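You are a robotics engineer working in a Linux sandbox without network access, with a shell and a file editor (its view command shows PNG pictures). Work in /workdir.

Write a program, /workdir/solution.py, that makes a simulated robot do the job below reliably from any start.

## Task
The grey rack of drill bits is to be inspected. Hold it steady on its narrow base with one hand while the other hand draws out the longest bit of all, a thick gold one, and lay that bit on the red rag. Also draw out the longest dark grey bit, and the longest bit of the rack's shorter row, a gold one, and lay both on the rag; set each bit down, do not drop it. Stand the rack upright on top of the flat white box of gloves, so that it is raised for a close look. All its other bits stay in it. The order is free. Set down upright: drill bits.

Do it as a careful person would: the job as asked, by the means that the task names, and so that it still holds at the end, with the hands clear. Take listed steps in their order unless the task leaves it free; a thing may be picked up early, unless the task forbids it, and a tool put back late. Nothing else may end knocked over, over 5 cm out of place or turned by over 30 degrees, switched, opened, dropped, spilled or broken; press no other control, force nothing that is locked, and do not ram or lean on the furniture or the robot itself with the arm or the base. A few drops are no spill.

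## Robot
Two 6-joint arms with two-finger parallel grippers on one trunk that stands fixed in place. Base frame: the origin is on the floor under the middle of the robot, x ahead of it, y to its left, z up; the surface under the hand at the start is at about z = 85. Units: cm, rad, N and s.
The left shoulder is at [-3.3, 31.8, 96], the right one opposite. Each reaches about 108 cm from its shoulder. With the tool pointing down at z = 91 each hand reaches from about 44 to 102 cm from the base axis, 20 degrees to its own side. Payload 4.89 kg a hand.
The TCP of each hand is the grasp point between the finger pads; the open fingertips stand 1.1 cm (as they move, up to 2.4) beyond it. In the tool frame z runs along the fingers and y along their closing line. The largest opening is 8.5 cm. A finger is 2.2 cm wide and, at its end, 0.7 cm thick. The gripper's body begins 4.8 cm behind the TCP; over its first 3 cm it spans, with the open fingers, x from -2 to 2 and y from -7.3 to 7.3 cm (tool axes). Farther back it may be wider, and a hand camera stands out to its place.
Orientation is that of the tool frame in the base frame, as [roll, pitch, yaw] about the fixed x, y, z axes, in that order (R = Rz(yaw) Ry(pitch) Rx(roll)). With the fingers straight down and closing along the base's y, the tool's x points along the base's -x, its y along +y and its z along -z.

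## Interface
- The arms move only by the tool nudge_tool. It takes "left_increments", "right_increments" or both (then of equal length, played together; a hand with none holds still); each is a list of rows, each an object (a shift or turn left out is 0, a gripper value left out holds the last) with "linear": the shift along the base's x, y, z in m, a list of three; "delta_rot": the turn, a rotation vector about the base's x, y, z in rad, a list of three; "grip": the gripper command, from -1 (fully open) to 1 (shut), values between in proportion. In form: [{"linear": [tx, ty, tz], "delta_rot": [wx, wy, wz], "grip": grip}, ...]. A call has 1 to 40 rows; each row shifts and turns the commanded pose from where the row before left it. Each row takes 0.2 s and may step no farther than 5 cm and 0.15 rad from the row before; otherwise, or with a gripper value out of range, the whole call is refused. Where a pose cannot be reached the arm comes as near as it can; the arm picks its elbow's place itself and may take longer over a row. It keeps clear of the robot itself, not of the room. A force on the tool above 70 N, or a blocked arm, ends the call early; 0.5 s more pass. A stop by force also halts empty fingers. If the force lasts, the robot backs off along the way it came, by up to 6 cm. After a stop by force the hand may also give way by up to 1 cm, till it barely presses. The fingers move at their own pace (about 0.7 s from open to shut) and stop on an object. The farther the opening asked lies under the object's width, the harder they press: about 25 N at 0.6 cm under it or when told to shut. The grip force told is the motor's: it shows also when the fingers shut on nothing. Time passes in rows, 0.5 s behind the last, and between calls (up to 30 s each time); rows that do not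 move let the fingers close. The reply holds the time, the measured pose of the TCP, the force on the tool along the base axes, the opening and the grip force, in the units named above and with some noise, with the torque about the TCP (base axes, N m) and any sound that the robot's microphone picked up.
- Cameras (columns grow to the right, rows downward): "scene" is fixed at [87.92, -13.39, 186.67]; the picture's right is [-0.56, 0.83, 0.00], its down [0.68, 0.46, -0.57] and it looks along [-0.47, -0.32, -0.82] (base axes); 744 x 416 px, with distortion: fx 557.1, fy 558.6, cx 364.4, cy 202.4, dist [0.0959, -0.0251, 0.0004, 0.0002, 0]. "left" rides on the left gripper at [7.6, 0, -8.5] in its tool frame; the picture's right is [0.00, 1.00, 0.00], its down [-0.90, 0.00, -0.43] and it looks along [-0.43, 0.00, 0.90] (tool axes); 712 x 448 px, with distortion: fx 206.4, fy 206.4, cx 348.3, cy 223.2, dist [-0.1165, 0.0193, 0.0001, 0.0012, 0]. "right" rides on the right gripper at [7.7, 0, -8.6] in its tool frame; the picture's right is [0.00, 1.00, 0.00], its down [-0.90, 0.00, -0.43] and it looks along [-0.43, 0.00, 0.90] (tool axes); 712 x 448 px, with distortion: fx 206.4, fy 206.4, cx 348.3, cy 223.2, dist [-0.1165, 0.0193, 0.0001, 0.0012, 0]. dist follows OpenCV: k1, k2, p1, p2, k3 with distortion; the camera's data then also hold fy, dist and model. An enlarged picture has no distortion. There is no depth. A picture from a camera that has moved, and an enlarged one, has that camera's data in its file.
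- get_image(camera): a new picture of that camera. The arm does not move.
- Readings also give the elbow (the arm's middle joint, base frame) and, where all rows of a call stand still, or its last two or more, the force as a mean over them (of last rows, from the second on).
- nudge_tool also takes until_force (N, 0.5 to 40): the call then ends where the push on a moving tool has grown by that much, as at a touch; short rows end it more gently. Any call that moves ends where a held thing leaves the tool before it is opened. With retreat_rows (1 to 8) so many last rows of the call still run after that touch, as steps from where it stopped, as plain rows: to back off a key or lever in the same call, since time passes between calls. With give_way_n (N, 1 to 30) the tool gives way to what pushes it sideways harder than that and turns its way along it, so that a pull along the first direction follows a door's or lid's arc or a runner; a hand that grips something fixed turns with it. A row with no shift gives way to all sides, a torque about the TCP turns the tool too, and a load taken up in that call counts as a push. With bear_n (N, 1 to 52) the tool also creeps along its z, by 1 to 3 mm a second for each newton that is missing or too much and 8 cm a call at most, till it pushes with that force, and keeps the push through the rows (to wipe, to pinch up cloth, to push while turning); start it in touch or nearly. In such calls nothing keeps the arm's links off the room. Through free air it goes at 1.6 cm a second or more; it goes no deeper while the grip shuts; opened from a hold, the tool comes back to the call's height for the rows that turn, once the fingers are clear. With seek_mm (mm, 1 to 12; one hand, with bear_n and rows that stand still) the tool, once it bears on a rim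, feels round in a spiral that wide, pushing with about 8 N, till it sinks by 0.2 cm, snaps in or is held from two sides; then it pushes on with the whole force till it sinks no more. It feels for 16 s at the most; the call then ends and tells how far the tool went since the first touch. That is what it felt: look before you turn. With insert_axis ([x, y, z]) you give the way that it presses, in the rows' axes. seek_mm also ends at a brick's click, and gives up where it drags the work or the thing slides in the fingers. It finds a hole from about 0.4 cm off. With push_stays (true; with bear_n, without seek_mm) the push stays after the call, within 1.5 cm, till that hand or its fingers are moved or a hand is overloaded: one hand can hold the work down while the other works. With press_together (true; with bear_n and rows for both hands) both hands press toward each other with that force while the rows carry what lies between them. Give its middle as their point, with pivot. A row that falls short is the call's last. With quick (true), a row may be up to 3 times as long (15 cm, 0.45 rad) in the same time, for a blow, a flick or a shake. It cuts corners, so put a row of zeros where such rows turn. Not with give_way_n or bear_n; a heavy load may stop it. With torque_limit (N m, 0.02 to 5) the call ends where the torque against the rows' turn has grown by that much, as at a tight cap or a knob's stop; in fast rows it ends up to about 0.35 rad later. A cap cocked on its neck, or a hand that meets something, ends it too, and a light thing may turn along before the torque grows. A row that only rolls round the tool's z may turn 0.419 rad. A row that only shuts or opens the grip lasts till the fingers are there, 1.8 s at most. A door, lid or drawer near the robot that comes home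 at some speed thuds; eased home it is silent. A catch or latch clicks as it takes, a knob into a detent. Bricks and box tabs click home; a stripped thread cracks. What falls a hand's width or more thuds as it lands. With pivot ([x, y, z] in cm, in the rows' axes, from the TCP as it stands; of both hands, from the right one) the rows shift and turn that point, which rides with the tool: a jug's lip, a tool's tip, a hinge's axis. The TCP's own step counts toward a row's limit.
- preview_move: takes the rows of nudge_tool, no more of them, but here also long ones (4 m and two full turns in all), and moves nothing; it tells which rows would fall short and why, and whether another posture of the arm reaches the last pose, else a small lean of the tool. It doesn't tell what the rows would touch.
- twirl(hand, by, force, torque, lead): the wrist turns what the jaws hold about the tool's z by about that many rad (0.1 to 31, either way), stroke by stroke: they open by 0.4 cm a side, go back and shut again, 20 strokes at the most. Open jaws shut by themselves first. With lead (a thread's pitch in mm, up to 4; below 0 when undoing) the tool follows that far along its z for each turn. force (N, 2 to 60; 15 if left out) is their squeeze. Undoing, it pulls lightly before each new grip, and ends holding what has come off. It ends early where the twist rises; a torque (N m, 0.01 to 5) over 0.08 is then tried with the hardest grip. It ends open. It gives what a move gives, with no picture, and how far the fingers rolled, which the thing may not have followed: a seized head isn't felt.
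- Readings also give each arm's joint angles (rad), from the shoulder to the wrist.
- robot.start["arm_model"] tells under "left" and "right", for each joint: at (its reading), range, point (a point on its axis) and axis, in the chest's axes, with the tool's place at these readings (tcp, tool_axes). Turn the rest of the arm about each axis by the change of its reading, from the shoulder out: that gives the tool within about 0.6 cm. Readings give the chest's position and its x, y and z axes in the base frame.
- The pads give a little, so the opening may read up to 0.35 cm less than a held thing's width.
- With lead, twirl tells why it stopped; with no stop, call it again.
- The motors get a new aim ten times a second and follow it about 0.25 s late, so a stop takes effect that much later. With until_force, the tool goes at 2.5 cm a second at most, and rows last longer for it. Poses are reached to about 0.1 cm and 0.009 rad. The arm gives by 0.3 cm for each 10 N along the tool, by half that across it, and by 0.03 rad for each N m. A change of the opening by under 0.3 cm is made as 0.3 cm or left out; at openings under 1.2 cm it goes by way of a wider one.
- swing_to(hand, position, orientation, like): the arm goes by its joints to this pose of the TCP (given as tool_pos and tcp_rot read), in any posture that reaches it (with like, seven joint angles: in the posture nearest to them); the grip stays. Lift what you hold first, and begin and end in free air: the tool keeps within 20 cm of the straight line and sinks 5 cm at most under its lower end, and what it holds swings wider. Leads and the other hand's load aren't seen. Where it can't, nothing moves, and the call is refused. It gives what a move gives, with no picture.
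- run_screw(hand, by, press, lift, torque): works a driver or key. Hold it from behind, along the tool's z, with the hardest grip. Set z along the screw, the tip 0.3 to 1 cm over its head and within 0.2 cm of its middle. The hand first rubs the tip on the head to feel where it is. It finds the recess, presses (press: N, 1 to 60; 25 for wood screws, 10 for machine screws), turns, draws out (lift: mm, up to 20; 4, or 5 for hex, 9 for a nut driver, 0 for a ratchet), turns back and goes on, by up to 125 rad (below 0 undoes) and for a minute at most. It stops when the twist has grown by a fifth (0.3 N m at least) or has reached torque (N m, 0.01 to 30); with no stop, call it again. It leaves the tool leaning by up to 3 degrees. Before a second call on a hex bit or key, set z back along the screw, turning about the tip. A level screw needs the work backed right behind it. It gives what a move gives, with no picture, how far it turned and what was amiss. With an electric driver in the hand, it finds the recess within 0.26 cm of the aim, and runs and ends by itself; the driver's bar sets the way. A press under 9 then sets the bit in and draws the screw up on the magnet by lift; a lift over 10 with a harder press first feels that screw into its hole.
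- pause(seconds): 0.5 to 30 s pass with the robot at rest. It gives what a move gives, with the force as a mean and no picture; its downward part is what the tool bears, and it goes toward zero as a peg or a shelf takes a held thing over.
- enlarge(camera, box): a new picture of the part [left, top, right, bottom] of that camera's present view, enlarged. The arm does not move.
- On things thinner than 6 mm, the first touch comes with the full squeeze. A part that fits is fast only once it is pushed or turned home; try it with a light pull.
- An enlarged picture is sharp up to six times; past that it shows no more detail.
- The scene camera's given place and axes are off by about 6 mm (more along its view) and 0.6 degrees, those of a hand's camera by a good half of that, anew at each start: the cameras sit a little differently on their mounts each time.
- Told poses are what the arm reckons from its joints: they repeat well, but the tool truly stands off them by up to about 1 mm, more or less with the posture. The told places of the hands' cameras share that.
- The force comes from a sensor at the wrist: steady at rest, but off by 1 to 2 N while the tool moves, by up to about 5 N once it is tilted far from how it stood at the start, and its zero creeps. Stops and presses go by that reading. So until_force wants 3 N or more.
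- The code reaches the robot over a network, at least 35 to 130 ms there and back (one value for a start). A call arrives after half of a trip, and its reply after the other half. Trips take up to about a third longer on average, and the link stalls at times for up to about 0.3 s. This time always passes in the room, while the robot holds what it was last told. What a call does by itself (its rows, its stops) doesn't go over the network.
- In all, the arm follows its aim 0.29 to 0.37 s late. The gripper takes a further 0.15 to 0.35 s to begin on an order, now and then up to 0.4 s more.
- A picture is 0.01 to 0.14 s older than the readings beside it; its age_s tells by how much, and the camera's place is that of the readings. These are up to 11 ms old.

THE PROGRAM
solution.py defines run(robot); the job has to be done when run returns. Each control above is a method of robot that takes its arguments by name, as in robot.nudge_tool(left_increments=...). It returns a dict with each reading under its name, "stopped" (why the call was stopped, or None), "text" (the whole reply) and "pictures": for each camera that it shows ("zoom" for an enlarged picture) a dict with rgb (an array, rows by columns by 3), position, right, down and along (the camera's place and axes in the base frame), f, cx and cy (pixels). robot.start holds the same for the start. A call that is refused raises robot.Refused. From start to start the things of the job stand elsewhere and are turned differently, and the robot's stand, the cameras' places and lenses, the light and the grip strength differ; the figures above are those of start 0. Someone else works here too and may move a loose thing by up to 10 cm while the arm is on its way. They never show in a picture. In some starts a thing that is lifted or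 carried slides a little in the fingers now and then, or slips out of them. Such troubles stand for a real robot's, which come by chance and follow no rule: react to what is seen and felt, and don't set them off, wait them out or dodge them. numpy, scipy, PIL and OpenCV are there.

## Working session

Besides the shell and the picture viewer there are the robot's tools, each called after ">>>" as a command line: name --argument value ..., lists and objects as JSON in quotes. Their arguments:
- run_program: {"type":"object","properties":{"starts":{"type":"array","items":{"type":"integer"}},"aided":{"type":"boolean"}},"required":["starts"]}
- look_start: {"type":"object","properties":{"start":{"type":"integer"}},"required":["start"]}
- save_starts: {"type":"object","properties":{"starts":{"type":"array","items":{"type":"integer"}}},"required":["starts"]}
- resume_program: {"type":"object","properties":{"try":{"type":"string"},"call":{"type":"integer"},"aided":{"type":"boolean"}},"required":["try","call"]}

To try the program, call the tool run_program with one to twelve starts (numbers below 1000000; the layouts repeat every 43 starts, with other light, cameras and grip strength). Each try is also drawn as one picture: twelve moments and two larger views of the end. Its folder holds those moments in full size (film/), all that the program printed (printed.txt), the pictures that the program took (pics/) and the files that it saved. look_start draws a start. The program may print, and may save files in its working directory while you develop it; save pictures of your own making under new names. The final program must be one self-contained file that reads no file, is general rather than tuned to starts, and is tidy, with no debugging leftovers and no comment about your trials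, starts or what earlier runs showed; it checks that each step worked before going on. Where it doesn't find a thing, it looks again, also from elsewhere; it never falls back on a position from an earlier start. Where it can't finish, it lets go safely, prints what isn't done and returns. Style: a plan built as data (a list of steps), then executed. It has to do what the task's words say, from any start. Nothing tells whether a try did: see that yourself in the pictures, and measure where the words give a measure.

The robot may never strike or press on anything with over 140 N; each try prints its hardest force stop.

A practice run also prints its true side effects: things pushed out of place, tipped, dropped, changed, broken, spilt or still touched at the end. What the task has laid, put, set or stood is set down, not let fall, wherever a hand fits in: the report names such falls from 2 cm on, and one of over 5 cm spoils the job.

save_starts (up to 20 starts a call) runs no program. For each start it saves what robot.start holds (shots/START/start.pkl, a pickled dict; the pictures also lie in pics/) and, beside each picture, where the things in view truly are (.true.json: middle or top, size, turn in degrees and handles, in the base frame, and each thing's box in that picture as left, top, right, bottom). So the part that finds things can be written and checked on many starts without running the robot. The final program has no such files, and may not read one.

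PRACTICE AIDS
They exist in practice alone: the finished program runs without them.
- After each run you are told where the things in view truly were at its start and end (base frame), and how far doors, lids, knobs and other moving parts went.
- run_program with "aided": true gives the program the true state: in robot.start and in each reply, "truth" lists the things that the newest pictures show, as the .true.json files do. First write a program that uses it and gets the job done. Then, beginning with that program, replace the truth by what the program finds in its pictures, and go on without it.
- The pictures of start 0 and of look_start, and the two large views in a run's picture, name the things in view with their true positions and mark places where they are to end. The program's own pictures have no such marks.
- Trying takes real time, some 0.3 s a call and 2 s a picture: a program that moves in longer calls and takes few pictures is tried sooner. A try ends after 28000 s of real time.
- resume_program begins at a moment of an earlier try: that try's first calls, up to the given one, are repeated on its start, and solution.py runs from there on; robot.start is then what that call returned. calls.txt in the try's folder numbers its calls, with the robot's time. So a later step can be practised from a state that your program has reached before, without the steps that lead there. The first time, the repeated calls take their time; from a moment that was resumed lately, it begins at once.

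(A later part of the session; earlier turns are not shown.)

>>> run_program --starts '[2174,3034,3049,3024,3045,3016,3039,3031,3010,3028,3047,3052]'

```text
start 2174: the program ran to its end; ended at 268 s after 111 calls; force stops 0; side effects: none; picture: runs/030_start2174/film.png
truly, at the start (base frame, cm): drill index middle [43.3, -40.8, 93.2], turned 83.0 degrees; 10 mm drill bit middle [43.2, -45.9, 95.7], turned 167.0 degrees; shop rag middle [48.3, -14.2, 85.1], its own corners [[39.4, -6.0, 85.1], [40.0, -22.7, 85.2], [56.7, -22.2, 85.1], [56.1, -5.5, 85.2]], 100% lying open; 9.5 mm drill bit middle [43.4, -44.4, 95.5], turned -156.0 degrees; 6.8 mm drill bit middle [45.4, -46.3, 93.6], turned 83.0 degrees; box of nitrile gloves middle [47.1, -79.2, 88.3], turned -126.0 degrees; 9 mm drill bit middle [43.5, -43.0, 95.3], turned -119.0 degrees; 8.7 mm drill bit middle [43.7, -41.7, 95.1], turned -82.0 degrees; 8.5 mm drill bit middle [43.8, -40.4, 95.1], turned -45.0 degrees; 6.4 mm drill bit middle [45.6, -44.1, 93.5], turned 157.0 degrees; 8 mm drill bit middle [44.0, -39.1, 94.8], turned -8.0 degrees; 6 mm drill bit middle [45.8, -43.0, 93.3], turned -166.0 degrees; 5.8 mm drill bit middle [45.9, -42.0, 93.2], turned -129.0 degrees; 7.5 mm drill bit middle [44.1, -37.9, 94.6], turned 29.0 degrees; 5.5 mm drill bit middle [46.0, -41.0, 93.1], turned -92.0 degrees; 7.2 mm drill bit middle [44.3, -36.7, 94.5], turned 66.0 degrees
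truly, at the end (base frame, cm): drill index middle [47.0, -79.1, 99.8], turned -126.0 degrees; 10 mm drill bit middle [48.3, -14.8, 85.6], turned 138.0 degrees; shop rag middle [48.3, -14.2, 85.1], its own corners [[39.4, -6.0, 85.1], [40.0, -22.7, 85.2], [56.7, -22.2, 85.1], [56.1, -5.5, 85.2]], 100% lying open; 9.5 mm drill bit middle [50.4, -17.1, 85.5], turned 137.0 degrees; 6.8 mm drill bit middle [45.8, -12.5, 85.4], turned -43.0 degrees; box of nitrile gloves middle [47.1, -79.2, 88.3], turned -126.0 degrees; 6.4 mm drill bit middle [46.6, -75.1, 100.1], turned -52.0 degrees; 9 mm drill bit middle [47.9, -77.0, 101.9], turned 32.0 degrees; 6 mm drill bit middle [46.0, -75.9, 99.9], turned -15.0 degrees; 8.7 mm drill bit middle [47.1, -78.1, 101.7], turned 69.0 degrees; 5.8 mm drill bit middle [45.4, -76.8, 99.8], turned 22.0 degrees; 8.5 mm drill bit middle [46.4, -79.2, 101.7], turned 106.0 degrees; 5.5 mm drill bit middle [44.8, -77.6, 99.7], turned 59.0 degrees; 8 mm drill bit middle [45.6, -80.2, 101.4], turned 143.0 degrees; 5.2 mm drill bit middle [44.2, -78.4, 99.5], turned 96.0 degrees; 5 mm drill bit middle [43.6, -79.2, 99.4], turned 133.0 degrees
truly, parts that move: receiver switch slides from 0 (shut) to 10 (open) mm: 0 at the start, 0 to 0 on the way, 0 at the end; tester button slides from 0 (shut) to 3 (open) mm: -0 at the start, -0 to -0 on the way, -0 at the end; servo arm turns from -50 (shut) to 50 (open) degrees: -0 at the start, -0 to -0 on the way, -0 at the end
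Done.

start 3034: the program ran to its end; ended at 272 s after 111 calls; force stops 0; side effects: none; picture: runs/030_start3034/film.png
truly, at the start (base frame, cm): drill index middle [43.3, -40.8, 93.2], turned 83.0 degrees; 10 mm drill bit middle [43.2, -45.9, 95.7], turned 167.0 degrees; shop rag middle [48.3, -14.2, 85.1], its own corners [[39.4, -6.0, 85.1], [40.0, -22.7, 85.2], [56.7, -22.2, 85.1], [56.1, -5.5, 85.2]], 100% lying open; 9.5 mm drill bit middle [43.4, -44.4, 95.5], turned -156.0 degrees; 6.8 mm drill bit middle [45.4, -46.3, 93.6], turned 83.0 degrees; box of nitrile gloves middle [47.1, -79.2, 88.3], turned -126.0 degrees; 9 mm drill bit middle [43.5, -43.0, 95.3], turned -119.0 degrees; 8.7 mm drill bit middle [43.7, -41.7, 95.1], turned -82.0 degrees; 8.5 mm drill bit middle [43.8, -40.4, 95.1], turned -45.0 degrees; 8 mm drill bit middle [44.0, -39.1, 94.8], turned -8.0 degrees; 7.5 mm drill bit middle [44.1, -37.9, 94.6], turned 29.0 degrees; 7.2 mm drill bit middle [44.3, -36.7, 94.5], turned 66.0 degrees; 7 mm drill bit middle [44.4, -35.5, 94.4], turned 103.0 degrees; 4.8 mm drill bit middle [46.3, -38.1, 92.8], turned 19.0 degrees; 4.5 mm drill bit middle [46.4, -37.2, 92.6], turned 56.0 degrees; 4.2 mm drill bit middle [46.5, -36.3, 92.5], turned 93.0 degrees
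truly, at the end (base frame, cm): drill index middle [47.0, -79.2, 99.8], turned -126.0 degrees; 10 mm drill bit middle [48.1, -14.8, 85.6], turned 137.0 degrees; shop rag middle [48.4, -14.2, 85.1], its own corners [[39.6, -5.9, 85.1], [40.0, -22.6, 85.2], [56.7, -22.2, 85.1], [56.1, -5.5, 85.2]], 100% lying open; 9.5 mm drill bit middle [50.5, -16.9, 85.5], turned 136.0 degrees; 6.8 mm drill bit middle [45.6, -12.4, 85.4], turned -43.0 degrees; box of nitrile gloves middle [47.1, -79.2, 88.3], turned -126.0 degrees; 6.4 mm drill bit middle [46.6, -75.2, 100.1], turned -52.0 degrees; 9 mm drill bit middle [48.0, -77.1, 101.9], turned 32.0 degrees; 6 mm drill bit middle [46.0, -76.0, 99.9], turned -15.0 degrees; 8.7 mm drill bit middle [47.2, -78.2, 101.7], turned 69.0 degrees; 5.8 mm drill bit middle [45.4, -76.9, 99.8], turned 22.0 degrees; 8.5 mm drill bit middle [46.4, -79.2, 101.7], turned 106.0 degrees; 5.5 mm drill bit middle [44.8, -77.7, 99.7], turned 59.0 degrees; 8 mm drill bit middle [45.6, -80.3, 101.4], turned 143.0 degrees; 5.2 mm drill bit middle [44.2, -78.5, 99.5], turned 96.0 degrees; 5 mm drill bit middle [43.6, -79.3, 99.4], turned 133.0 degrees
truly, parts that move: receiver switch slides from 0 (shut) to 10 (open) mm: 0 at the start, 0 to 0 on the way, 0 at the end; tester button slides from 0 (shut) to 3 (open) mm: -0 at the start, -0 to -0 on the way, -0 at the end; servo arm turns from -50 (shut) to 50 (open) degrees: -0 at the start, -0 to -0 on the way, -0 at the end
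Done.

start 3049: the program ran to its end; ended at 270 s after 111 calls; force stops 0; side effects: none; picture: runs/030_start3049/film.png
truly, at the start (base frame, cm): drill index middle [48.2, -33.9, 93.2], turned 100.0 degrees; 10 mm drill bit middle [49.6, -38.8, 95.7], turned -176.0 degrees; shop rag middle [48.3, -14.2, 85.1], its own corners [[39.4, -6.0, 85.1], [40.0, -22.7, 85.2], [56.7, -22.2, 85.1], [56.1, -5.5, 85.2]], 100% lying open; 9.5 mm drill bit middle [49.3, -37.4, 95.5], turned -139.0 degrees; 6.8 mm drill bit middle [51.8, -38.6, 93.6], turned 100.0 degrees; box of nitrile gloves middle [42.7, -80.6, 88.3], turned 152.0 degrees; 9 mm drill bit middle [49.1, -36.0, 95.3], turned -102.0 degrees; 8.7 mm drill bit middle [48.8, -34.7, 95.1], turned -65.0 degrees; 8.5 mm drill bit middle [48.6, -33.4, 95.1], turned -28.0 degrees; 8 mm drill bit middle [48.4, -32.2, 94.8], turned 9.0 degrees; 6.4 mm drill bit middle [51.4, -36.4, 93.5], turned 174.0 degrees; 7.5 mm drill bit middle [48.2, -30.9, 94.6], turned 46.0 degrees; 6 mm drill bit middle [51.2, -35.3, 93.3], turned -149.0 degrees; 5.8 mm drill bit middle [51.0, -34.3, 93.2], turned -112.0 degrees; 7.2 mm drill bit middle [47.9, -29.8, 94.5], turned 83.0 degrees; 5.5 mm drill bit middle [50.8, -33.3, 93.1], turned -75.0 degrees
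truly, at the end (base frame, cm): drill index middle [42.7, -80.7, 99.8], turned -28.0 degrees; 10 mm drill bit middle [48.7, -14.5, 85.6], turned 138.0 degrees; shop rag middle [48.3, -14.2, 85.1], its own corners [[39.4, -6.0, 85.1], [40.0, -22.7, 85.2], [56.7, -22.2, 85.1], [56.1, -5.5, 85.2]], 100% lying open; 9.5 mm drill bit middle [51.1, -16.7, 85.5], turned 137.0 degrees; 6.8 mm drill bit middle [46.5, -12.2, 85.4], turned -44.0 degrees; box of nitrile gloves middle [42.7, -80.6, 88.3], turned 152.0 degrees; 9 mm drill bit middle [40.5, -80.1, 101.8], turned 130.0 degrees; 8.7 mm drill bit middle [41.7, -80.7, 101.7], turned 167.0 degrees; 8.5 mm drill bit middle [42.8, -81.3, 101.6], turned -156.0 degrees; 8 mm drill bit middle [44.0, -81.9, 101.4], turned -119.0 degrees; 7.5 mm drill bit middle [45.1, -82.5, 101.2], turned -82.0 degrees; 7.2 mm drill bit middle [46.2, -83.1, 101.0], turned -45.0 degrees; 6.4 mm drill bit middle [38.8, -81.7, 100.0], turned 46.0 degrees; 6 mm drill bit middle [39.7, -82.2, 99.8], turned 83.0 degrees; 7 mm drill bit middle [47.2, -83.6, 101.0], turned -8.0 degrees; 5.8 mm drill bit middle [40.6, -82.7, 99.7], turned 120.0 degrees
truly, parts that move: receiver switch slides from 0 (shut) to 10 (open) mm: 0 at the start, 0 to 0 on the way, 0 at the end; tester button slides from 0 (shut) to 3 (open) mm: -0 at the start, -0 to -0 on the way, -0 at the end; servo arm turns from -50 (shut) to 50 (open) degrees: -0 at the start, -0 to -0 on the way, -0 at the end
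Done.

start 3024: the program ran to its end; ended at 279 s after 111 calls; force stops 0; side effects: none; picture: runs/030_start3024/film.png
truly, at the start (base frame, cm): drill index middle [45.7, -39.9, 93.2], turned 103.0 degrees; 10 mm drill bit middle [47.3, -44.8, 95.7], turned -173.0 degrees; shop rag middle [48.3, -19.2, 85.1], its own corners [[39.4, -11.0, 85.1], [40.0, -27.7, 85.2], [56.7, -27.2, 85.1], [56.1, -10.5, 85.2]], 100% lying open; 9.5 mm drill bit middle [47.0, -43.4, 95.5], turned -136.0 degrees; 6.8 mm drill bit middle [49.5, -44.4, 93.6], turned 103.0 degrees; box of nitrile gloves middle [49.2, -63.9, 88.3], turned 90.0 degrees; 9 mm drill bit middle [46.7, -42.0, 95.3], turned -99.0 degrees; 8.7 mm drill bit middle [46.4, -40.7, 95.1], turned -62.0 degrees; 8.5 mm drill bit middle [46.1, -39.4, 95.1], turned -25.0 degrees; 8 mm drill bit middle [45.8, -38.2, 94.8], turned 12.0 degrees; 6.4 mm drill bit middle [49.0, -42.3, 93.5], turned 177.0 degrees; 6 mm drill bit middle [48.8, -41.2, 93.3], turned -146.0 degrees; 7.5 mm drill bit middle [45.5, -37.0, 94.6], turned 49.0 degrees; 5.8 mm drill bit middle [48.5, -40.2, 93.2], turned -109.0 degrees; 5.5 mm drill bit middle [48.3, -39.2, 93.1], turned -72.0 degrees; 7.2 mm drill bit middle [45.3, -35.8, 94.5], turned 86.0 degrees
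truly, at the end (base frame, cm): drill index middle [49.3, -63.9, 99.8], turned -90.0 degrees; 10 mm drill bit middle [48.4, -19.5, 85.6], turned 138.0 degrees; shop rag middle [48.3, -19.2, 85.1], its own corners [[39.4, -11.0, 85.1], [40.0, -27.7, 85.2], [56.7, -27.2, 85.1], [56.1, -10.5, 85.2]], 100% lying open; 9.5 mm drill bit middle [50.7, -21.8, 85.5], turned 138.0 degrees; 6.8 mm drill bit middle [46.0, -17.3, 85.4], turned -43.0 degrees; box of nitrile gloves middle [49.2, -63.9, 88.3], turned 90.0 degrees; 9 mm drill bit middle [48.8, -61.6, 101.8], turned 68.0 degrees; 8.7 mm drill bit middle [48.8, -63.0, 101.7], turned 105.0 degrees; 8.5 mm drill bit middle [48.8, -64.3, 101.6], turned 142.0 degrees; 6.4 mm drill bit middle [46.6, -60.9, 100.0], turned -16.0 degrees; 6 mm drill bit middle [46.6, -61.9, 99.8], turned 21.0 degrees; 8 mm drill bit middle [48.8, -65.6, 101.4], turned 179.0 degrees; 5.8 mm drill bit middle [46.6, -63.0, 99.8], turned 58.0 degrees; 7.5 mm drill bit middle [48.8, -66.8, 101.2], turned -144.0 degrees; 5.5 mm drill bit middle [46.6, -64.0, 99.6], turned 95.0 degrees; 5.2 mm drill bit middle [46.6, -65.0, 99.5], turned 132.0 degrees
Done.

start 3045: the program ran to its end; ended at 271 s after 111 calls; force stops 0; side effects: none; picture: runs/030_start3045/film.png
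truly, at the start (base frame, cm): drill index middle [42.6, -33.5, 93.2], turned 166.0 degrees; 10 mm drill bit middle [47.6, -34.2, 95.7], turned -110.0 degrees; shop rag middle [48.3, -14.2, 85.1], its own corners [[39.4, -6.0, 85.1], [40.0, -22.7, 85.2], [56.7, -22.2, 85.1], [56.1, -5.5, 85.2]], 100% lying open; 9.5 mm drill bit middle [46.2, -33.9, 95.5], turned -73.0 degrees; 6.8 mm drill bit middle [48.2, -32.1, 93.6], turned 166.0 degrees; box of nitrile gloves middle [46.2, -81.1, 88.3], turned -107.0 degrees; 9 mm drill bit middle [44.8, -33.5, 95.3], turned -36.0 degrees; 8.7 mm drill bit middle [43.5, -33.2, 95.1], turned 1.0 degrees; 8.5 mm drill bit middle [42.2, -32.9, 95.1], turned 38.0 degrees; 8 mm drill bit middle [41.0, -32.6, 94.8], turned 75.0 degrees; 7.5 mm drill bit middle [39.8, -32.3, 94.6], turned 112.0 degrees; 7.2 mm drill bit middle [38.6, -32.0, 94.5], turned 149.0 degrees; 7 mm drill bit middle [37.5, -31.7, 94.4], turned -174.0 degrees; 6.4 mm drill bit middle [46.1, -31.6, 93.5], turned -120.0 degrees; 6 mm drill bit middle [45.1, -31.3, 93.3], turned -83.0 degrees; 5.8 mm drill bit middle [44.0, -31.1, 93.2], turned -46.0 degrees
truly, at the end (base frame, cm): drill index middle [45.9, -81.1, 99.8], turned -107.0 degrees; 10 mm drill bit middle [48.5, -14.5, 85.6], turned 138.0 degrees; shop rag middle [48.3, -14.2, 85.1], its own corners [[39.4, -6.0, 85.1], [40.0, -22.7, 85.2], [56.7, -22.2, 85.1], [56.1, -5.5, 85.2]], 100% lying open; 9.5 mm drill bit middle [50.6, -16.8, 85.5], turned 136.0 degrees; 6.8 mm drill bit middle [45.9, -12.1, 85.4], turned -44.0 degrees; box of nitrile gloves middle [46.2, -81.1, 88.3], turned -107.0 degrees; 9 mm drill bit middle [46.1, -78.9, 101.9], turned 51.0 degrees; 6.4 mm drill bit middle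 [44.2, -77.5, 100.1], turned -33.0 degrees; 8.7 mm drill bit middle [45.7, -80.2, 101.7], turned 88.0 degrees; 6 mm drill bit middle [43.9, -78.5, 99.9], turned 4.0 degrees; 5.8 mm drill bit middle [43.6, -79.5, 99.8], turned 41.0 degrees; 8.5 mm drill bit middle [45.3, -81.4, 101.7], turned 125.0 degrees; 5.5 mm drill bit middle [43.3, -80.5, 99.7], turned 78.0 degrees; 8 mm drill bit middle [45.0, -82.7, 101.4], turned 162.0 degrees; 5.2 mm drill bit middle [43.0, -81.5, 99.5], turned 115.0 degrees; 7.5 mm drill bit middle [44.6, -83.9, 101.2], turned -161.0 degrees
truly, parts that move: receiver switch slides from 0 (shut) to 10 (open) mm: 0 at the start, 0 to 0 on the way, 0 at the end; tester button slides from 0 (shut) to 3 (open) mm: -0 at the start, -0 to -0 on the way, -0 at the end; servo arm turns from -50 (shut) to 50 (open) degrees: -0 at the start, -0 to -0 on the way, -0 at the end
Done.

start 3016: the program ran to its end; ended at 253 s after 111 calls; force stops 0; side effects: none; picture: runs/030_start3016/film.png
truly, at the start (base frame, cm): drill index middle [56.6, -42.3, 93.2], turned -151.0 degrees; 10 mm drill bit middle [60.7, -39.4, 95.7], turned -67.0 degrees; shop rag middle [48.3, -19.2, 85.1], its own corners [[39.4, -11.0, 85.1], [40.0, -27.7, 85.2], [56.7, -27.2, 85.1], [56.1, -10.5, 85.2]], 100% lying open; 9.5 mm drill bit middle [59.5, -40.1, 95.5], turned -30.0 degrees; 6.8 mm drill bit middle [59.8, -37.4, 93.6], turned -151.0 degrees; box of nitrile gloves middle [43.4, -78.9, 88.3], turned -22.0 degrees; 7 mm drill bit middle [51.7, -44.4, 94.4], turned -131.0 degrees; 7.2 mm drill bit middle [52.7, -43.9, 94.5], turned -168.0 degrees; 7.5 mm drill bit middle [53.8, -43.3, 94.6], turned 155.0 degrees; 8 mm drill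 bit middle [54.8, -42.7, 94.8], turned 118.0 degrees; 4 mm drill bit middle [50.3, -42.7, 92.4], turned -104.0 degrees; 4.2 mm drill bit middle [51.1, -42.3, 92.5], turned -141.0 degrees; 8.5 mm drill bit middle [56.0, -42.1, 95.1], turned 81.0 degrees; 4.5 mm drill bit middle [51.8, -41.8, 92.6], turned -178.0 degrees; 4.8 mm drill bit middle [52.6, -41.4, 92.8], turned 145.0 degrees; 8.7 mm drill bit middle [57.1, -41.4, 95.1], turned 44.0 degrees
truly, at the end (base frame, cm): drill index middle [43.3, -79.1, 99.8], turned -22.0 degrees; 10 mm drill bit middle [48.2, -19.7, 85.6], turned 137.0 degrees; shop rag middle [48.3, -19.2, 85.1], its own corners [[39.4, -11.0, 85.1], [40.0, -27.7, 85.2], [56.7, -27.2, 85.1], [56.1, -10.5, 85.2]], 100% lying open; 9.5 mm drill bit middle [50.5, -21.7, 85.5], turned 137.0 degrees; 6.8 mm drill bit middle [45.9, -17.1, 85.4], turned -44.0 degrees; box of nitrile gloves middle [43.4, -78.9, 88.3], turned -22.0 degrees; 9 mm drill bit middle [41.1, -78.7, 101.9], turned 136.0 degrees; 8.7 mm drill bit middle [42.3, -79.2, 101.7], turned 173.0 degrees; 8.5 mm drill bit middle [43.6, -79.7, 101.7], turned -150.0 degrees; 8 mm drill bit middle [44.8, -80.2, 101.4], turned -113.0 degrees; 7.5 mm drill bit middle [45.9, -80.6, 101.2], turned -76.0 degrees; 7.2 mm drill bit middle [47.0, -81.1, 101.1], turned -39.0 degrees; 7 mm drill bit middle [48.1, -81.5, 101.0], turned -2.0 degrees; 6.4 mm drill bit middle [39.5, -80.5, 100.1], turned 52.0 degrees; 6 mm drill bit middle [40.5, -80.9, 99.9], turned 89.0 degrees; cover screw middle [63.7, -61.3, 85.4], turned 3.0 degrees
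truly, parts that move: receiver switch slides from 0 (shut) to 10 (open) mm: 0 at the start, 0 to 0 on the way, 0 at the end
Done.

start 3039: the program ran to its end; ended at 254 s after 111 calls; force stops 0; side effects: none; picture: runs/030_start3039/film.png
truly, at the start (base frame, cm): drill index middle [56.7, -39.4, 93.2], turned -174.0 degrees; 10 mm drill bit middle [61.7, -38.4, 95.7], turned -90.0 degrees; shop rag middle [48.3, -19.2, 85.1], its own corners [[39.4, -11.0, 85.1], [40.0, -27.7, 85.2], [56.7, -27.2, 85.1], [56.1, -10.5, 85.2]], 100% lying open; 9.5 mm drill bit middle [60.2, -38.5, 95.5], turned -53.0 degrees; 6.8 mm drill bit middle [61.6, -36.2, 93.6], turned -174.0 degrees; box of nitrile gloves middle [44.2, -68.1, 88.3], turned -38.0 degrees; 7 mm drill bit middle [51.4, -39.4, 94.4], turned -154.0 degrees; 7.2 mm drill bit middle [52.5, -39.3, 94.5], turned 169.0 degrees; 7.5 mm drill bit middle [53.7, -39.2, 94.6], turned 132.0 degrees; 8 mm drill bit middle [54.9, -39.1, 94.8], turned 95.0 degrees; 8.5 mm drill bit middle [56.2, -38.9, 95.1], turned 58.0 degrees; 8.7 mm drill bit middle [57.5, -38.8, 95.1], turned 21.0 degrees; 4 mm drill bit middle [50.8, -37.3, 92.4], turned -127.0 degrees; 4.2 mm drill bit middle [51.7, -37.2, 92.5], turned -164.0 degrees; 4.5 mm drill bit middle [52.5, -37.1, 92.6], turned 159.0 degrees; 9 mm drill bit middle [58.9, -38.7, 95.3], turned -16.0 degrees
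truly, at the end (base frame, cm): drill index middle [44.0, -68.3, 99.8], turned -38.0 degrees; 10 mm drill bit middle [48.0, -19.3, 85.6], turned 138.0 degrees; shop rag middle [48.3, -19.2, 85.1], its own corners [[39.4, -11.0, 85.1], [40.0, -27.7, 85.2], [56.7, -27.2, 85.1], [56.1, -10.5, 85.2]], 100% lying open; 9.5 mm drill bit middle [50.3, -21.5, 85.5], turned 136.0 degrees; 6.8 mm drill bit middle [45.6, -16.8, 85.4], turned -44.0 degrees; box of nitrile gloves middle [44.2, -68.1, 88.3], turned -38.0 degrees; 9 mm drill bit middle [42.0, -67.3, 101.9], turned 120.0 degrees; 8.7 mm drill bit middle [43.0, -68.1, 101.7], turned 157.0 degrees; 8.5 mm drill bit middle [44.1, -68.9, 101.7], turned -166.0 degrees; 8 mm drill bit middle [45.1, -69.7, 101.4], turned -129.0 degrees; 7.5 mm drill bit middle [46.1, -70.5, 101.2], turned -92.0 degrees; 6.4 mm drill bit middle [40.0, -68.6, 100.1], turned 36.0 degrees; 7.2 mm drill bit middle [47.0, -71.2, 101.1], turned -55.0 degrees; 6 mm drill bit middle [40.8, -69.2, 99.9], turned 73.0 degrees; 5.8 mm drill bit middle [41.7, -69.9, 99.8], turned 110.0 degrees; 7 mm drill bit middle [47.9, -71.9, 101.0], turned -18.0 degrees
Done.

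start 3031: the program ran to its end; ended at 277 s after 111 calls; force stops 0; side effects: none; picture: runs/030_start3031/film.png
truly, at the start (base frame, cm): drill index middle [38.3, -56.3, 93.2], turned 170.0 degrees; 10 mm drill bit middle [43.3, -56.7, 95.7], turned -106.0 degrees; shop rag middle [43.3, -24.2, 85.1], its own corners [[34.4, -16.0, 85.1], [35.0, -32.7, 85.2], [51.7, -32.2, 85.1], [51.1, -15.5, 85.2]], 100% lying open; 9.5 mm drill bit middle [41.9, -56.4, 95.5], turned -69.0 degrees; 6.8 mm drill bit middle [43.9, -54.5, 93.6], turned 170.0 degrees; box of nitrile gloves middle [43.2, -86.4, 88.3], turned -137.0 degrees; 7 mm drill bit middle [33.1, -54.9, 94.4], turned -170.0 degrees; 7.2 mm drill bit middle [34.3, -55.1, 94.5], turned 153.0 degrees; 7.5 mm drill bit middle [35.4, -55.3, 94.6], turned 116.0 degrees; 4 mm drill bit middle [33.1, -52.7, 92.4], turned -143.0 degrees; 8 mm drill bit middle [36.6, -55.5, 94.8], turned 79.0 degrees; 4.2 mm drill bit middle [34.0, -52.8, 92.5], turned -180.0 degrees; 4.5 mm drill bit middle [34.8, -53.0, 92.6], turned 143.0 degrees; 8.5 mm drill bit middle [37.9, -55.7, 95.1], turned 42.0 degrees; 4.8 mm drill bit middle [35.8, -53.1, 92.8], turned 106.0 degrees; 5 mm drill bit middle [36.7, -53.3, 92.8], turned 69.0 degrees
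truly, at the end (base frame, cm): drill index middle [43.1, -86.1, 99.8], turned -137.0 degrees; 10 mm drill bit middle [43.7, -24.3, 85.6], turned 138.0 degrees; shop rag middle [43.3, -24.2, 85.1], its own corners [[34.4, -16.0, 85.1], [35.0, -32.7, 85.2], [51.7, -32.2, 85.1], [51.1, -15.5, 85.2]], 100% lying open; 9.5 mm drill bit middle [45.9, -26.5, 85.5], turned 137.0 degrees; 6.8 mm drill bit middle [41.4, -22.0, 85.4], turned -42.0 degrees; box of nitrile gloves middle [43.2, -86.4, 88.3], turned -137.0 degrees; 6.4 mm drill bit middle [43.5, -82.2, 100.1], turned -63.0 degrees; 9 mm drill bit middle [44.5, -84.3, 101.9], turned 21.0 degrees; 6 mm drill bit middle [42.7, -82.9, 99.9], turned -26.0 degrees; 8.7 mm drill bit middle [43.5, -85.2, 101.7], turned 58.0 degrees; 5.8 mm drill bit middle [42.0, -83.6, 99.8], turned 11.0 degrees; 5.5 mm drill bit middle [41.2, -84.3, 99.7], turned 48.0 degrees; 8.5 mm drill bit middle [42.5, -86.1, 101.7], turned 95.0 degrees; 5.2 mm drill bit middle [40.5, -84.9, 99.5], turned 85.0 degrees; 8 mm drill bit middle [41.5, -87.0, 101.4], turned 132.0 degrees; 5 mm drill bit middle [39.8, -85.6, 99.4], turned 121.0 degrees
truly, parts that move: lamp knob turns from 0 (shut) to 90 (open) degrees: 90 at the start, 90 to 90 on the way, 90 at the end; receiver switch slides from 0 (shut) to 10 (open) mm: 0 at the start, 0 to 0 on the way, 0 at the end
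Done.

start 3010: the program ran to its end; ended at 274 s after 111 calls; force stops 0; side effects: none; picture: runs/030_start3010/film.png
truly, at the start (base frame, cm): drill index middle [44.9, -43.7, 93.2], turned 17.0 degrees; 10 mm drill bit middle [40.3, -45.7, 95.7], turned 101.0 degrees; shop rag middle [48.3, -19.2, 85.1], its own corners [[39.4, -11.0, 85.1], [40.0, -27.7, 85.2], [56.7, -27.2, 85.1], [56.1, -10.5, 85.2]], 100% lying open; 9.5 mm drill bit middle [41.6, -45.2, 95.5], turned 138.0 degrees; 6.8 mm drill bit middle [40.7, -47.8, 93.6], turned 17.0 degrees; box of nitrile gloves middle [53.7, -92.2, 88.3], turned 77.0 degrees; 9 mm drill bit middle [43.0, -44.8, 95.3], turned 175.0 degrees; 8.7 mm drill bit middle [44.2, -44.4, 95.1], turned -148.0 degrees; 8.5 mm drill bit middle [45.5, -44.1, 95.1], turned -111.0 degrees; 8 mm drill bit middle [46.7, -43.7, 94.8], turned -74.0 degrees; 7.5 mm drill bit middle [47.9, -43.3, 94.6], turned -37.0 degrees; 6.4 mm drill bit middle [42.9, -47.2, 93.5], turned 91.0 degrees; 6 mm drill bit middle [43.9, -46.9, 93.3], turned 128.0 degrees; 5.8 mm drill bit middle [44.9, -46.6, 93.2], turned 165.0 degrees; 7.2 mm drill bit middle [49.1, -43.0, 94.5], turned 0.0 degrees; 5.5 mm drill bit middle [45.8, -46.3, 93.1], turned -158.0 degrees
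truly, at the end (base frame, cm): drill index middle [53.8, -92.2, 99.8], turned -103.0 degrees; 10 mm drill bit middle [48.4, -19.8, 85.6], turned 137.0 degrees; shop rag middle [48.3, -19.2, 85.1], its own corners [[39.4, -11.0, 85.1], [40.0, -27.7, 85.2], [56.7, -27.2, 85.1], [56.1, -10.5, 85.2]], 100% lying open; 9.5 mm drill bit middle [50.6, -21.9, 85.5], turned 136.0 degrees; 6.8 mm drill bit middle [46.0, -17.3, 85.4], turned -44.0 degrees; box of nitrile gloves middle [53.7, -92.2, 88.3], turned 77.0 degrees; 6.4 mm drill bit middle [51.9, -88.7, 100.0], turned -29.0 degrees; 9 mm drill bit middle [53.8, -90.0, 101.8], turned 55.0 degrees; 6 mm drill bit middle [51.6, -89.8, 99.8], turned 8.0 degrees; cover screw middle [63.7, -61.3, 85.4], turned 3.0 degrees; 8.7 mm drill bit middle [53.5, -91.3, 101.7], turned 92.0 degrees; 5.8 mm drill bit middle [51.4, -90.8, 99.8], turned 45.0 degrees; cover screw middle [64.9, -61.2, 85.4], turned 3.0 degrees; insulating tape middle [67.0, 38.0, 85.9], turned -90.0 degrees; cover screw middle [66.1, -61.2, 85.4], turned 3.0 degrees; 8.5 mm drill bit middle [53.2, -92.6, 101.6], turned 129.0 degrees
truly, parts that move: receiver switch slides from 0 (shut) to 10 (open) mm: 0 at the start, 0 to 0 on the way, 0 at the end; tester button slides from 0 (shut) to 3 (open) mm: -0 at the start, -0 to -0 on the way, -0 at the end; servo arm turns from -50 (shut) to 50 (open) degrees: -0 at the start, -0 to -0 on the way, -0 at the end
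Done.

start 3028: the program ran to its end; ended at 258 s after 111 calls; force stops 0; side effects: none; picture: runs/030_start3028/film.png
truly, at the start (base frame, cm): drill index middle [57.6, -41.8, 93.2], turned -83.0 degrees; 10 mm drill bit middle [56.4, -36.9, 95.7], turned 1.0 degrees; shop rag middle [48.3, -19.2, 85.1], its own corners [[39.4, -11.0, 85.1], [40.0, -27.7, 85.2], [56.7, -27.2, 85.1], [56.1, -10.5, 85.2]], 100% lying open; 9.5 mm drill bit middle [56.6, -38.3, 95.5], turned 38.0 degrees; 6.8 mm drill bit middle [54.2, -37.0, 93.6], turned -83.0 degrees; box of nitrile gloves middle [43.2, -80.8, 88.3], turned 54.0 degrees; 7 mm drill bit middle [57.8, -47.1, 94.4], turned -63.0 degrees; 7.2 mm drill bit middle [57.6, -46.0, 94.5], turned -100.0 degrees; 7.5 mm drill bit middle [57.5, -44.8, 94.6], turned -137.0 degrees; 4 mm drill bit middle [55.6, -47.8, 92.4], turned -36.0 degrees; 8 mm drill bit middle [57.3, -43.6, 94.8], turned -174.0 degrees; 4.2 mm drill bit middle [55.5, -46.9, 92.5], turned -73.0 degrees; 4.5 mm drill bit middle [55.4, -46.0, 92.6], turned -110.0 degrees; 8.5 mm drill bit middle [57.2, -42.3, 95.1], turned 149.0 degrees; 4.8 mm drill bit middle [55.3, -45.1, 92.8], turned -147.0 degrees; 5 mm drill bit middle [55.2, -44.2, 92.8], turned 176.0 degrees
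truly, at the end (base frame, cm): drill index middle [43.3, -80.8, 99.8], turned -126.0 degrees; 10 mm drill bit middle [48.3, -19.7, 85.6], turned 138.0 degrees; shop rag middle [48.3, -19.2, 85.1], its own corners [[39.4, -11.0, 85.1], [40.0, -27.7, 85.2], [56.7, -27.2, 85.1], [56.1, -10.5, 85.2]], 100% lying open; 9.5 mm drill bit middle [50.6, -21.8, 85.5], turned 137.0 degrees; 6.8 mm drill bit middle [46.0, -17.2, 85.4], turned -44.0 degrees; box of nitrile gloves middle [43.2, -80.8, 88.3], turned 54.0 degrees; 9 mm drill bit middle [44.3, -78.8, 101.8], turned 32.0 degrees; 6.4 mm drill bit middle [42.9, -76.8, 100.0], turned -52.0 degrees; 6 mm drill bit middle [42.3, -77.7, 99.8], turned -15.0 degrees; 8.7 mm drill bit middle [43.5, -79.8, 101.7], turned 69.0 degrees; 5.8 mm drill bit middle [41.7, -78.5, 99.7], turned 22.0 degrees; 8.5 mm drill bit middle [42.7, -80.9, 101.6], turned 106.0 degrees; 5.5 mm drill bit middle [41.1, -79.4, 99.6], turned 59.0 degrees; 8 mm drill bit middle [41.9, -81.9, 101.4], turned 143.0 degrees; 5.2 mm drill bit middle [40.5, -80.2, 99.5], turned 96.0 degrees; 5 mm drill bit middle [39.9, -80.9, 99.4], turned 133.0 degrees
truly, parts that move: receiver switch slides from 0 (shut) to 10 (open) mm: 0 at the start, 0 to 0 on the way, 0 at the end
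Done.

start 3047: the program ran to its end; ended at 259 s after 111 calls; force stops 0; side effects: none; picture: runs/030_start3047/film.png
truly, at the start (base frame, cm): drill index middle [43.1, -59.2, 93.2], turned 28.0 degrees; 10 mm drill bit middle [38.9, -62.0, 95.7], turned 112.0 degrees; shop rag middle [43.3, -19.2, 85.1], its own corners [[34.4, -11.0, 85.1], [35.0, -27.7, 85.2], [51.7, -27.2, 85.1], [51.1, -10.5, 85.2]], 100% lying open; 9.5 mm drill bit middle [40.2, -61.4, 95.5], turned 149.0 degrees; 6.8 mm drill bit middle [39.8, -64.0, 93.6], turned 28.0 degrees; box of nitrile gloves middle [39.0, -91.0, 88.3], turned -40.0 degrees; 9 mm drill bit middle [41.4, -60.7, 95.3], turned -174.0 degrees; 8.7 mm drill bit middle [42.6, -60.1, 95.1], turned -137.0 degrees; 8.5 mm drill bit middle [43.7, -59.5, 95.1], turned -100.0 degrees; 8 mm drill bit middle [44.9, -58.9, 94.8], turned -63.0 degrees; 7.5 mm drill bit middle [46.0, -58.3, 94.6], turned -26.0 degrees; corroded battery plug middle [65.7, -10.0, 88.7], turned 63.0 degrees; 7.2 mm drill bit middle [47.0, -57.7, 94.5], turned 11.0 degrees; 7 mm drill bit middle [48.0, -57.2, 94.4], turned 48.0 degrees; 6.4 mm drill bit middle [41.7, -63.0, 93.5], turned 102.0 degrees; 6 mm drill bit middle [42.7, -62.5, 93.3], turned 139.0 degrees
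truly, at the end (base frame, cm): drill index middle [38.8, -91.1, 99.8], turned -40.0 degrees; 10 mm drill bit middle [43.3, -19.6, 85.6], turned 138.0 degrees; shop rag middle [43.3, -19.2, 85.1], its own corners [[34.4, -11.0, 85.1], [35.0, -27.7, 85.2], [51.7, -27.2, 85.1], [51.1, -10.5, 85.2]], 100% lying open; 9.5 mm drill bit middle [45.6, -21.7, 85.5], turned 136.0 degrees; 6.8 mm drill bit middle [41.0, -17.1, 85.4], turned -44.0 degrees; box of nitrile gloves middle [39.0, -91.0, 88.3], turned -39.0 degrees; insulating tape middle [62.0, 38.0, 85.9], turned -90.0 degrees; cover screw middle [58.7, -61.3, 85.4], turned 3.0 degrees; cover screw middle [59.9, -61.2, 85.4], turned 3.0 degrees; 9 mm drill bit middle [36.8, -90.1, 101.9], turned 118.0 degrees; cover screw middle [61.1, -61.2, 85.4], turned 3.0 degrees; cover screw middle [62.3, -61.1, 85.4], turned 3.0 degrees; 8.7 mm drill bit middle [37.9, -91.0, 101.7], turned 155.0 degrees; spares tray middle [64.0, -58.5, 85.7], turned -87.0 degrees; new battery lead middle [64.8, -56.8, 85.4]; 8.5 mm drill bit middle [38.9, -91.8, 101.7], turned -168.0 degrees
truly, parts that move: receiver switch slides from 0 (shut) to 10 (open) mm: 0 at the start, 0 to 0 on the way, 0 at the end; servo arm turns from -50 (shut) to 50 (open) degrees: -0 at the start, -0 to -0 on the way, -0 at the end; tester button slides from 0 (shut) to 3 (open) mm: -0 at the start, -0 to -0 on the way, -0 at the end
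Done.

start 3052: the program ran to its end; ended at 252 s after 111 calls; force stops 0; side effects: none; picture: runs/030_start3052/film.png
truly, at the start (base frame, cm): drill index middle [55.1, -31.7, 93.2], turned 36.0 degrees; 10 mm drill bit middle [51.3, -35.0, 95.7], turned 120.0 degrees; shop rag middle [48.3, -14.2, 85.1], its own corners [[39.4, -6.0, 85.1], [40.0, -22.7, 85.2], [56.7, -22.2, 85.1], [56.1, -5.5, 85.2]], 100% lying open; 9.5 mm drill bit middle [52.5, -34.2, 95.5], turned 157.0 degrees; 6.8 mm drill bit middle [52.5, -36.9, 93.6], turned 36.0 degrees; box of nitrile gloves middle [43.3, -59.7, 88.3], turned -26.0 degrees; 9 mm drill bit middle [53.6, -33.4, 95.3], turned -166.0 degrees; 6.4 mm drill bit middle [54.3, -35.6, 93.5], turned 110.0 degrees; 8.7 mm drill bit middle [54.7, -32.6, 95.1], turned -129.0 degrees; 6 mm drill bit middle [55.1, -35.0, 93.3], turned 147.0 degrees; 8.5 mm drill bit middle [55.7, -31.8, 95.1], turned -92.0 degrees; 5.8 mm drill bit middle [56.0, -34.3, 93.2], turned -176.0 degrees; 5.5 mm drill bit middle [56.8, -33.7, 93.1], turned -139.0 degrees; 8 mm drill bit middle [56.8, -31.0, 94.8], turned -55.0 degrees; 7.5 mm drill bit middle [57.8, -30.3, 94.6], turned -18.0 degrees; 7.2 mm drill bit middle [58.7, -29.6, 94.5], turned 19.0 degrees
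truly, at the end (base frame, cm): drill index middle [43.2, -60.0, 99.8], turned -26.0 degrees; 10 mm drill bit middle [47.9, -14.4, 85.6], turned 138.0 degrees; shop rag middle [48.3, -14.2, 85.1], its own corners [[39.4, -6.0, 85.1], [40.0, -22.7, 85.2], [56.7, -22.2, 85.1], [56.1, -5.5, 85.2]], 100% lying open; 9.5 mm drill bit middle [50.1, -16.6, 85.5], turned 137.0 degrees; 6.8 mm drill bit middle [45.4, -12.2, 85.4], turned -44.0 degrees; box of nitrile gloves middle [43.3, -59.7, 88.3], turned -26.0 degrees; 9 mm drill bit middle [41.1, -59.4, 101.9], turned 132.0 degrees; 8.7 mm drill bit middle [42.3, -60.0, 101.7], turned 169.0 degrees; 8.5 mm drill bit middle [43.4, -60.6, 101.7], turned -154.0 degrees; 8 mm drill bit middle [44.6, -61.2, 101.4], turned -117.0 degrees; 7.5 mm drill bit middle [45.7, -61.7, 101.2], turned -80.0 degrees; 7.2 mm drill bit middle [46.8, -62.2, 101.1], turned -43.0 degrees; 7 mm drill bit middle [47.8, -62.8, 101.0], turned -6.0 degrees; 6.4 mm drill bit middle [39.4, -61.1, 100.1], turned 48.0 degrees; 6 mm drill bit middle [40.3, -61.5, 99.9], turned 85.0 degrees; 5.8 mm drill bit middle [41.3, -62.0, 99.8], turned 122.0 degrees
Done.
```

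```bash
cd /workdir && cp solution.py dev/keep/solution_030.py && md5sum solution.py runs/030_start3052/solution.py && cat runs/030_*/printed.txt | sort | uniq -c && python3 - <<'EOF'
import glob
from PIL import Image, ImageDraw
W=Image.new('RGB',(420*3,235*4))
for i,r in enumerate(sorted(glob.glob('runs/030_*'))):
    im=Image.open(sorted(glob.glob(r+'/film/*.png'))[-1]).convert('RGB').resize((420,235))
    ImageDraw.Draw(im).text((4,222),r.split('_')[-1],fill='yellow'); W.paste(im,(420*(i%3),235*(i//3)))
W.save('/tmp/ends.png')
EOF
```

```text
520fc71bd69cfd6b4be5363101181f2e  solution.py
520fc71bd69cfd6b4be5363101181f2e  runs/030_start3052/solution.py
     12 Done.
```

View /tmp/ends.png

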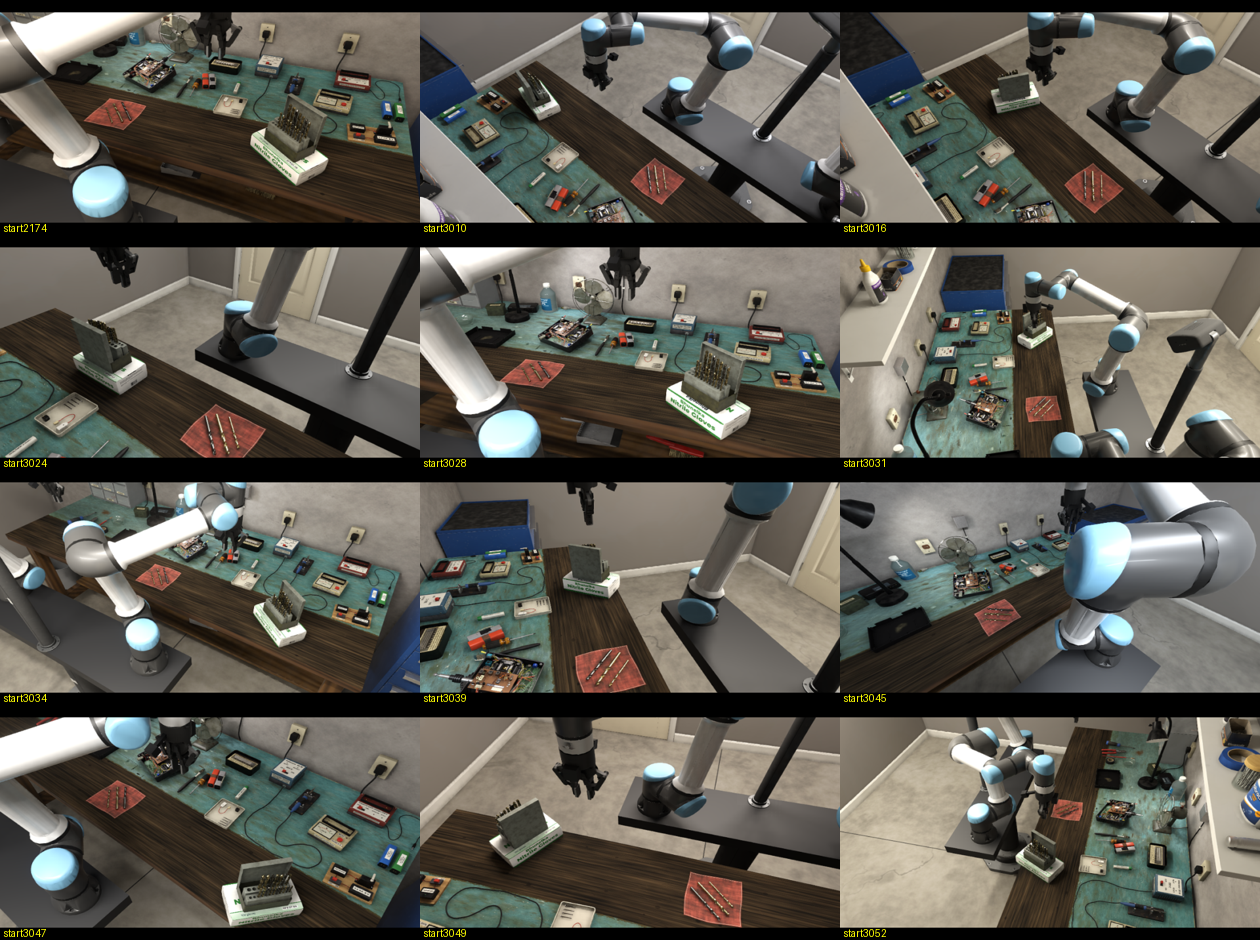

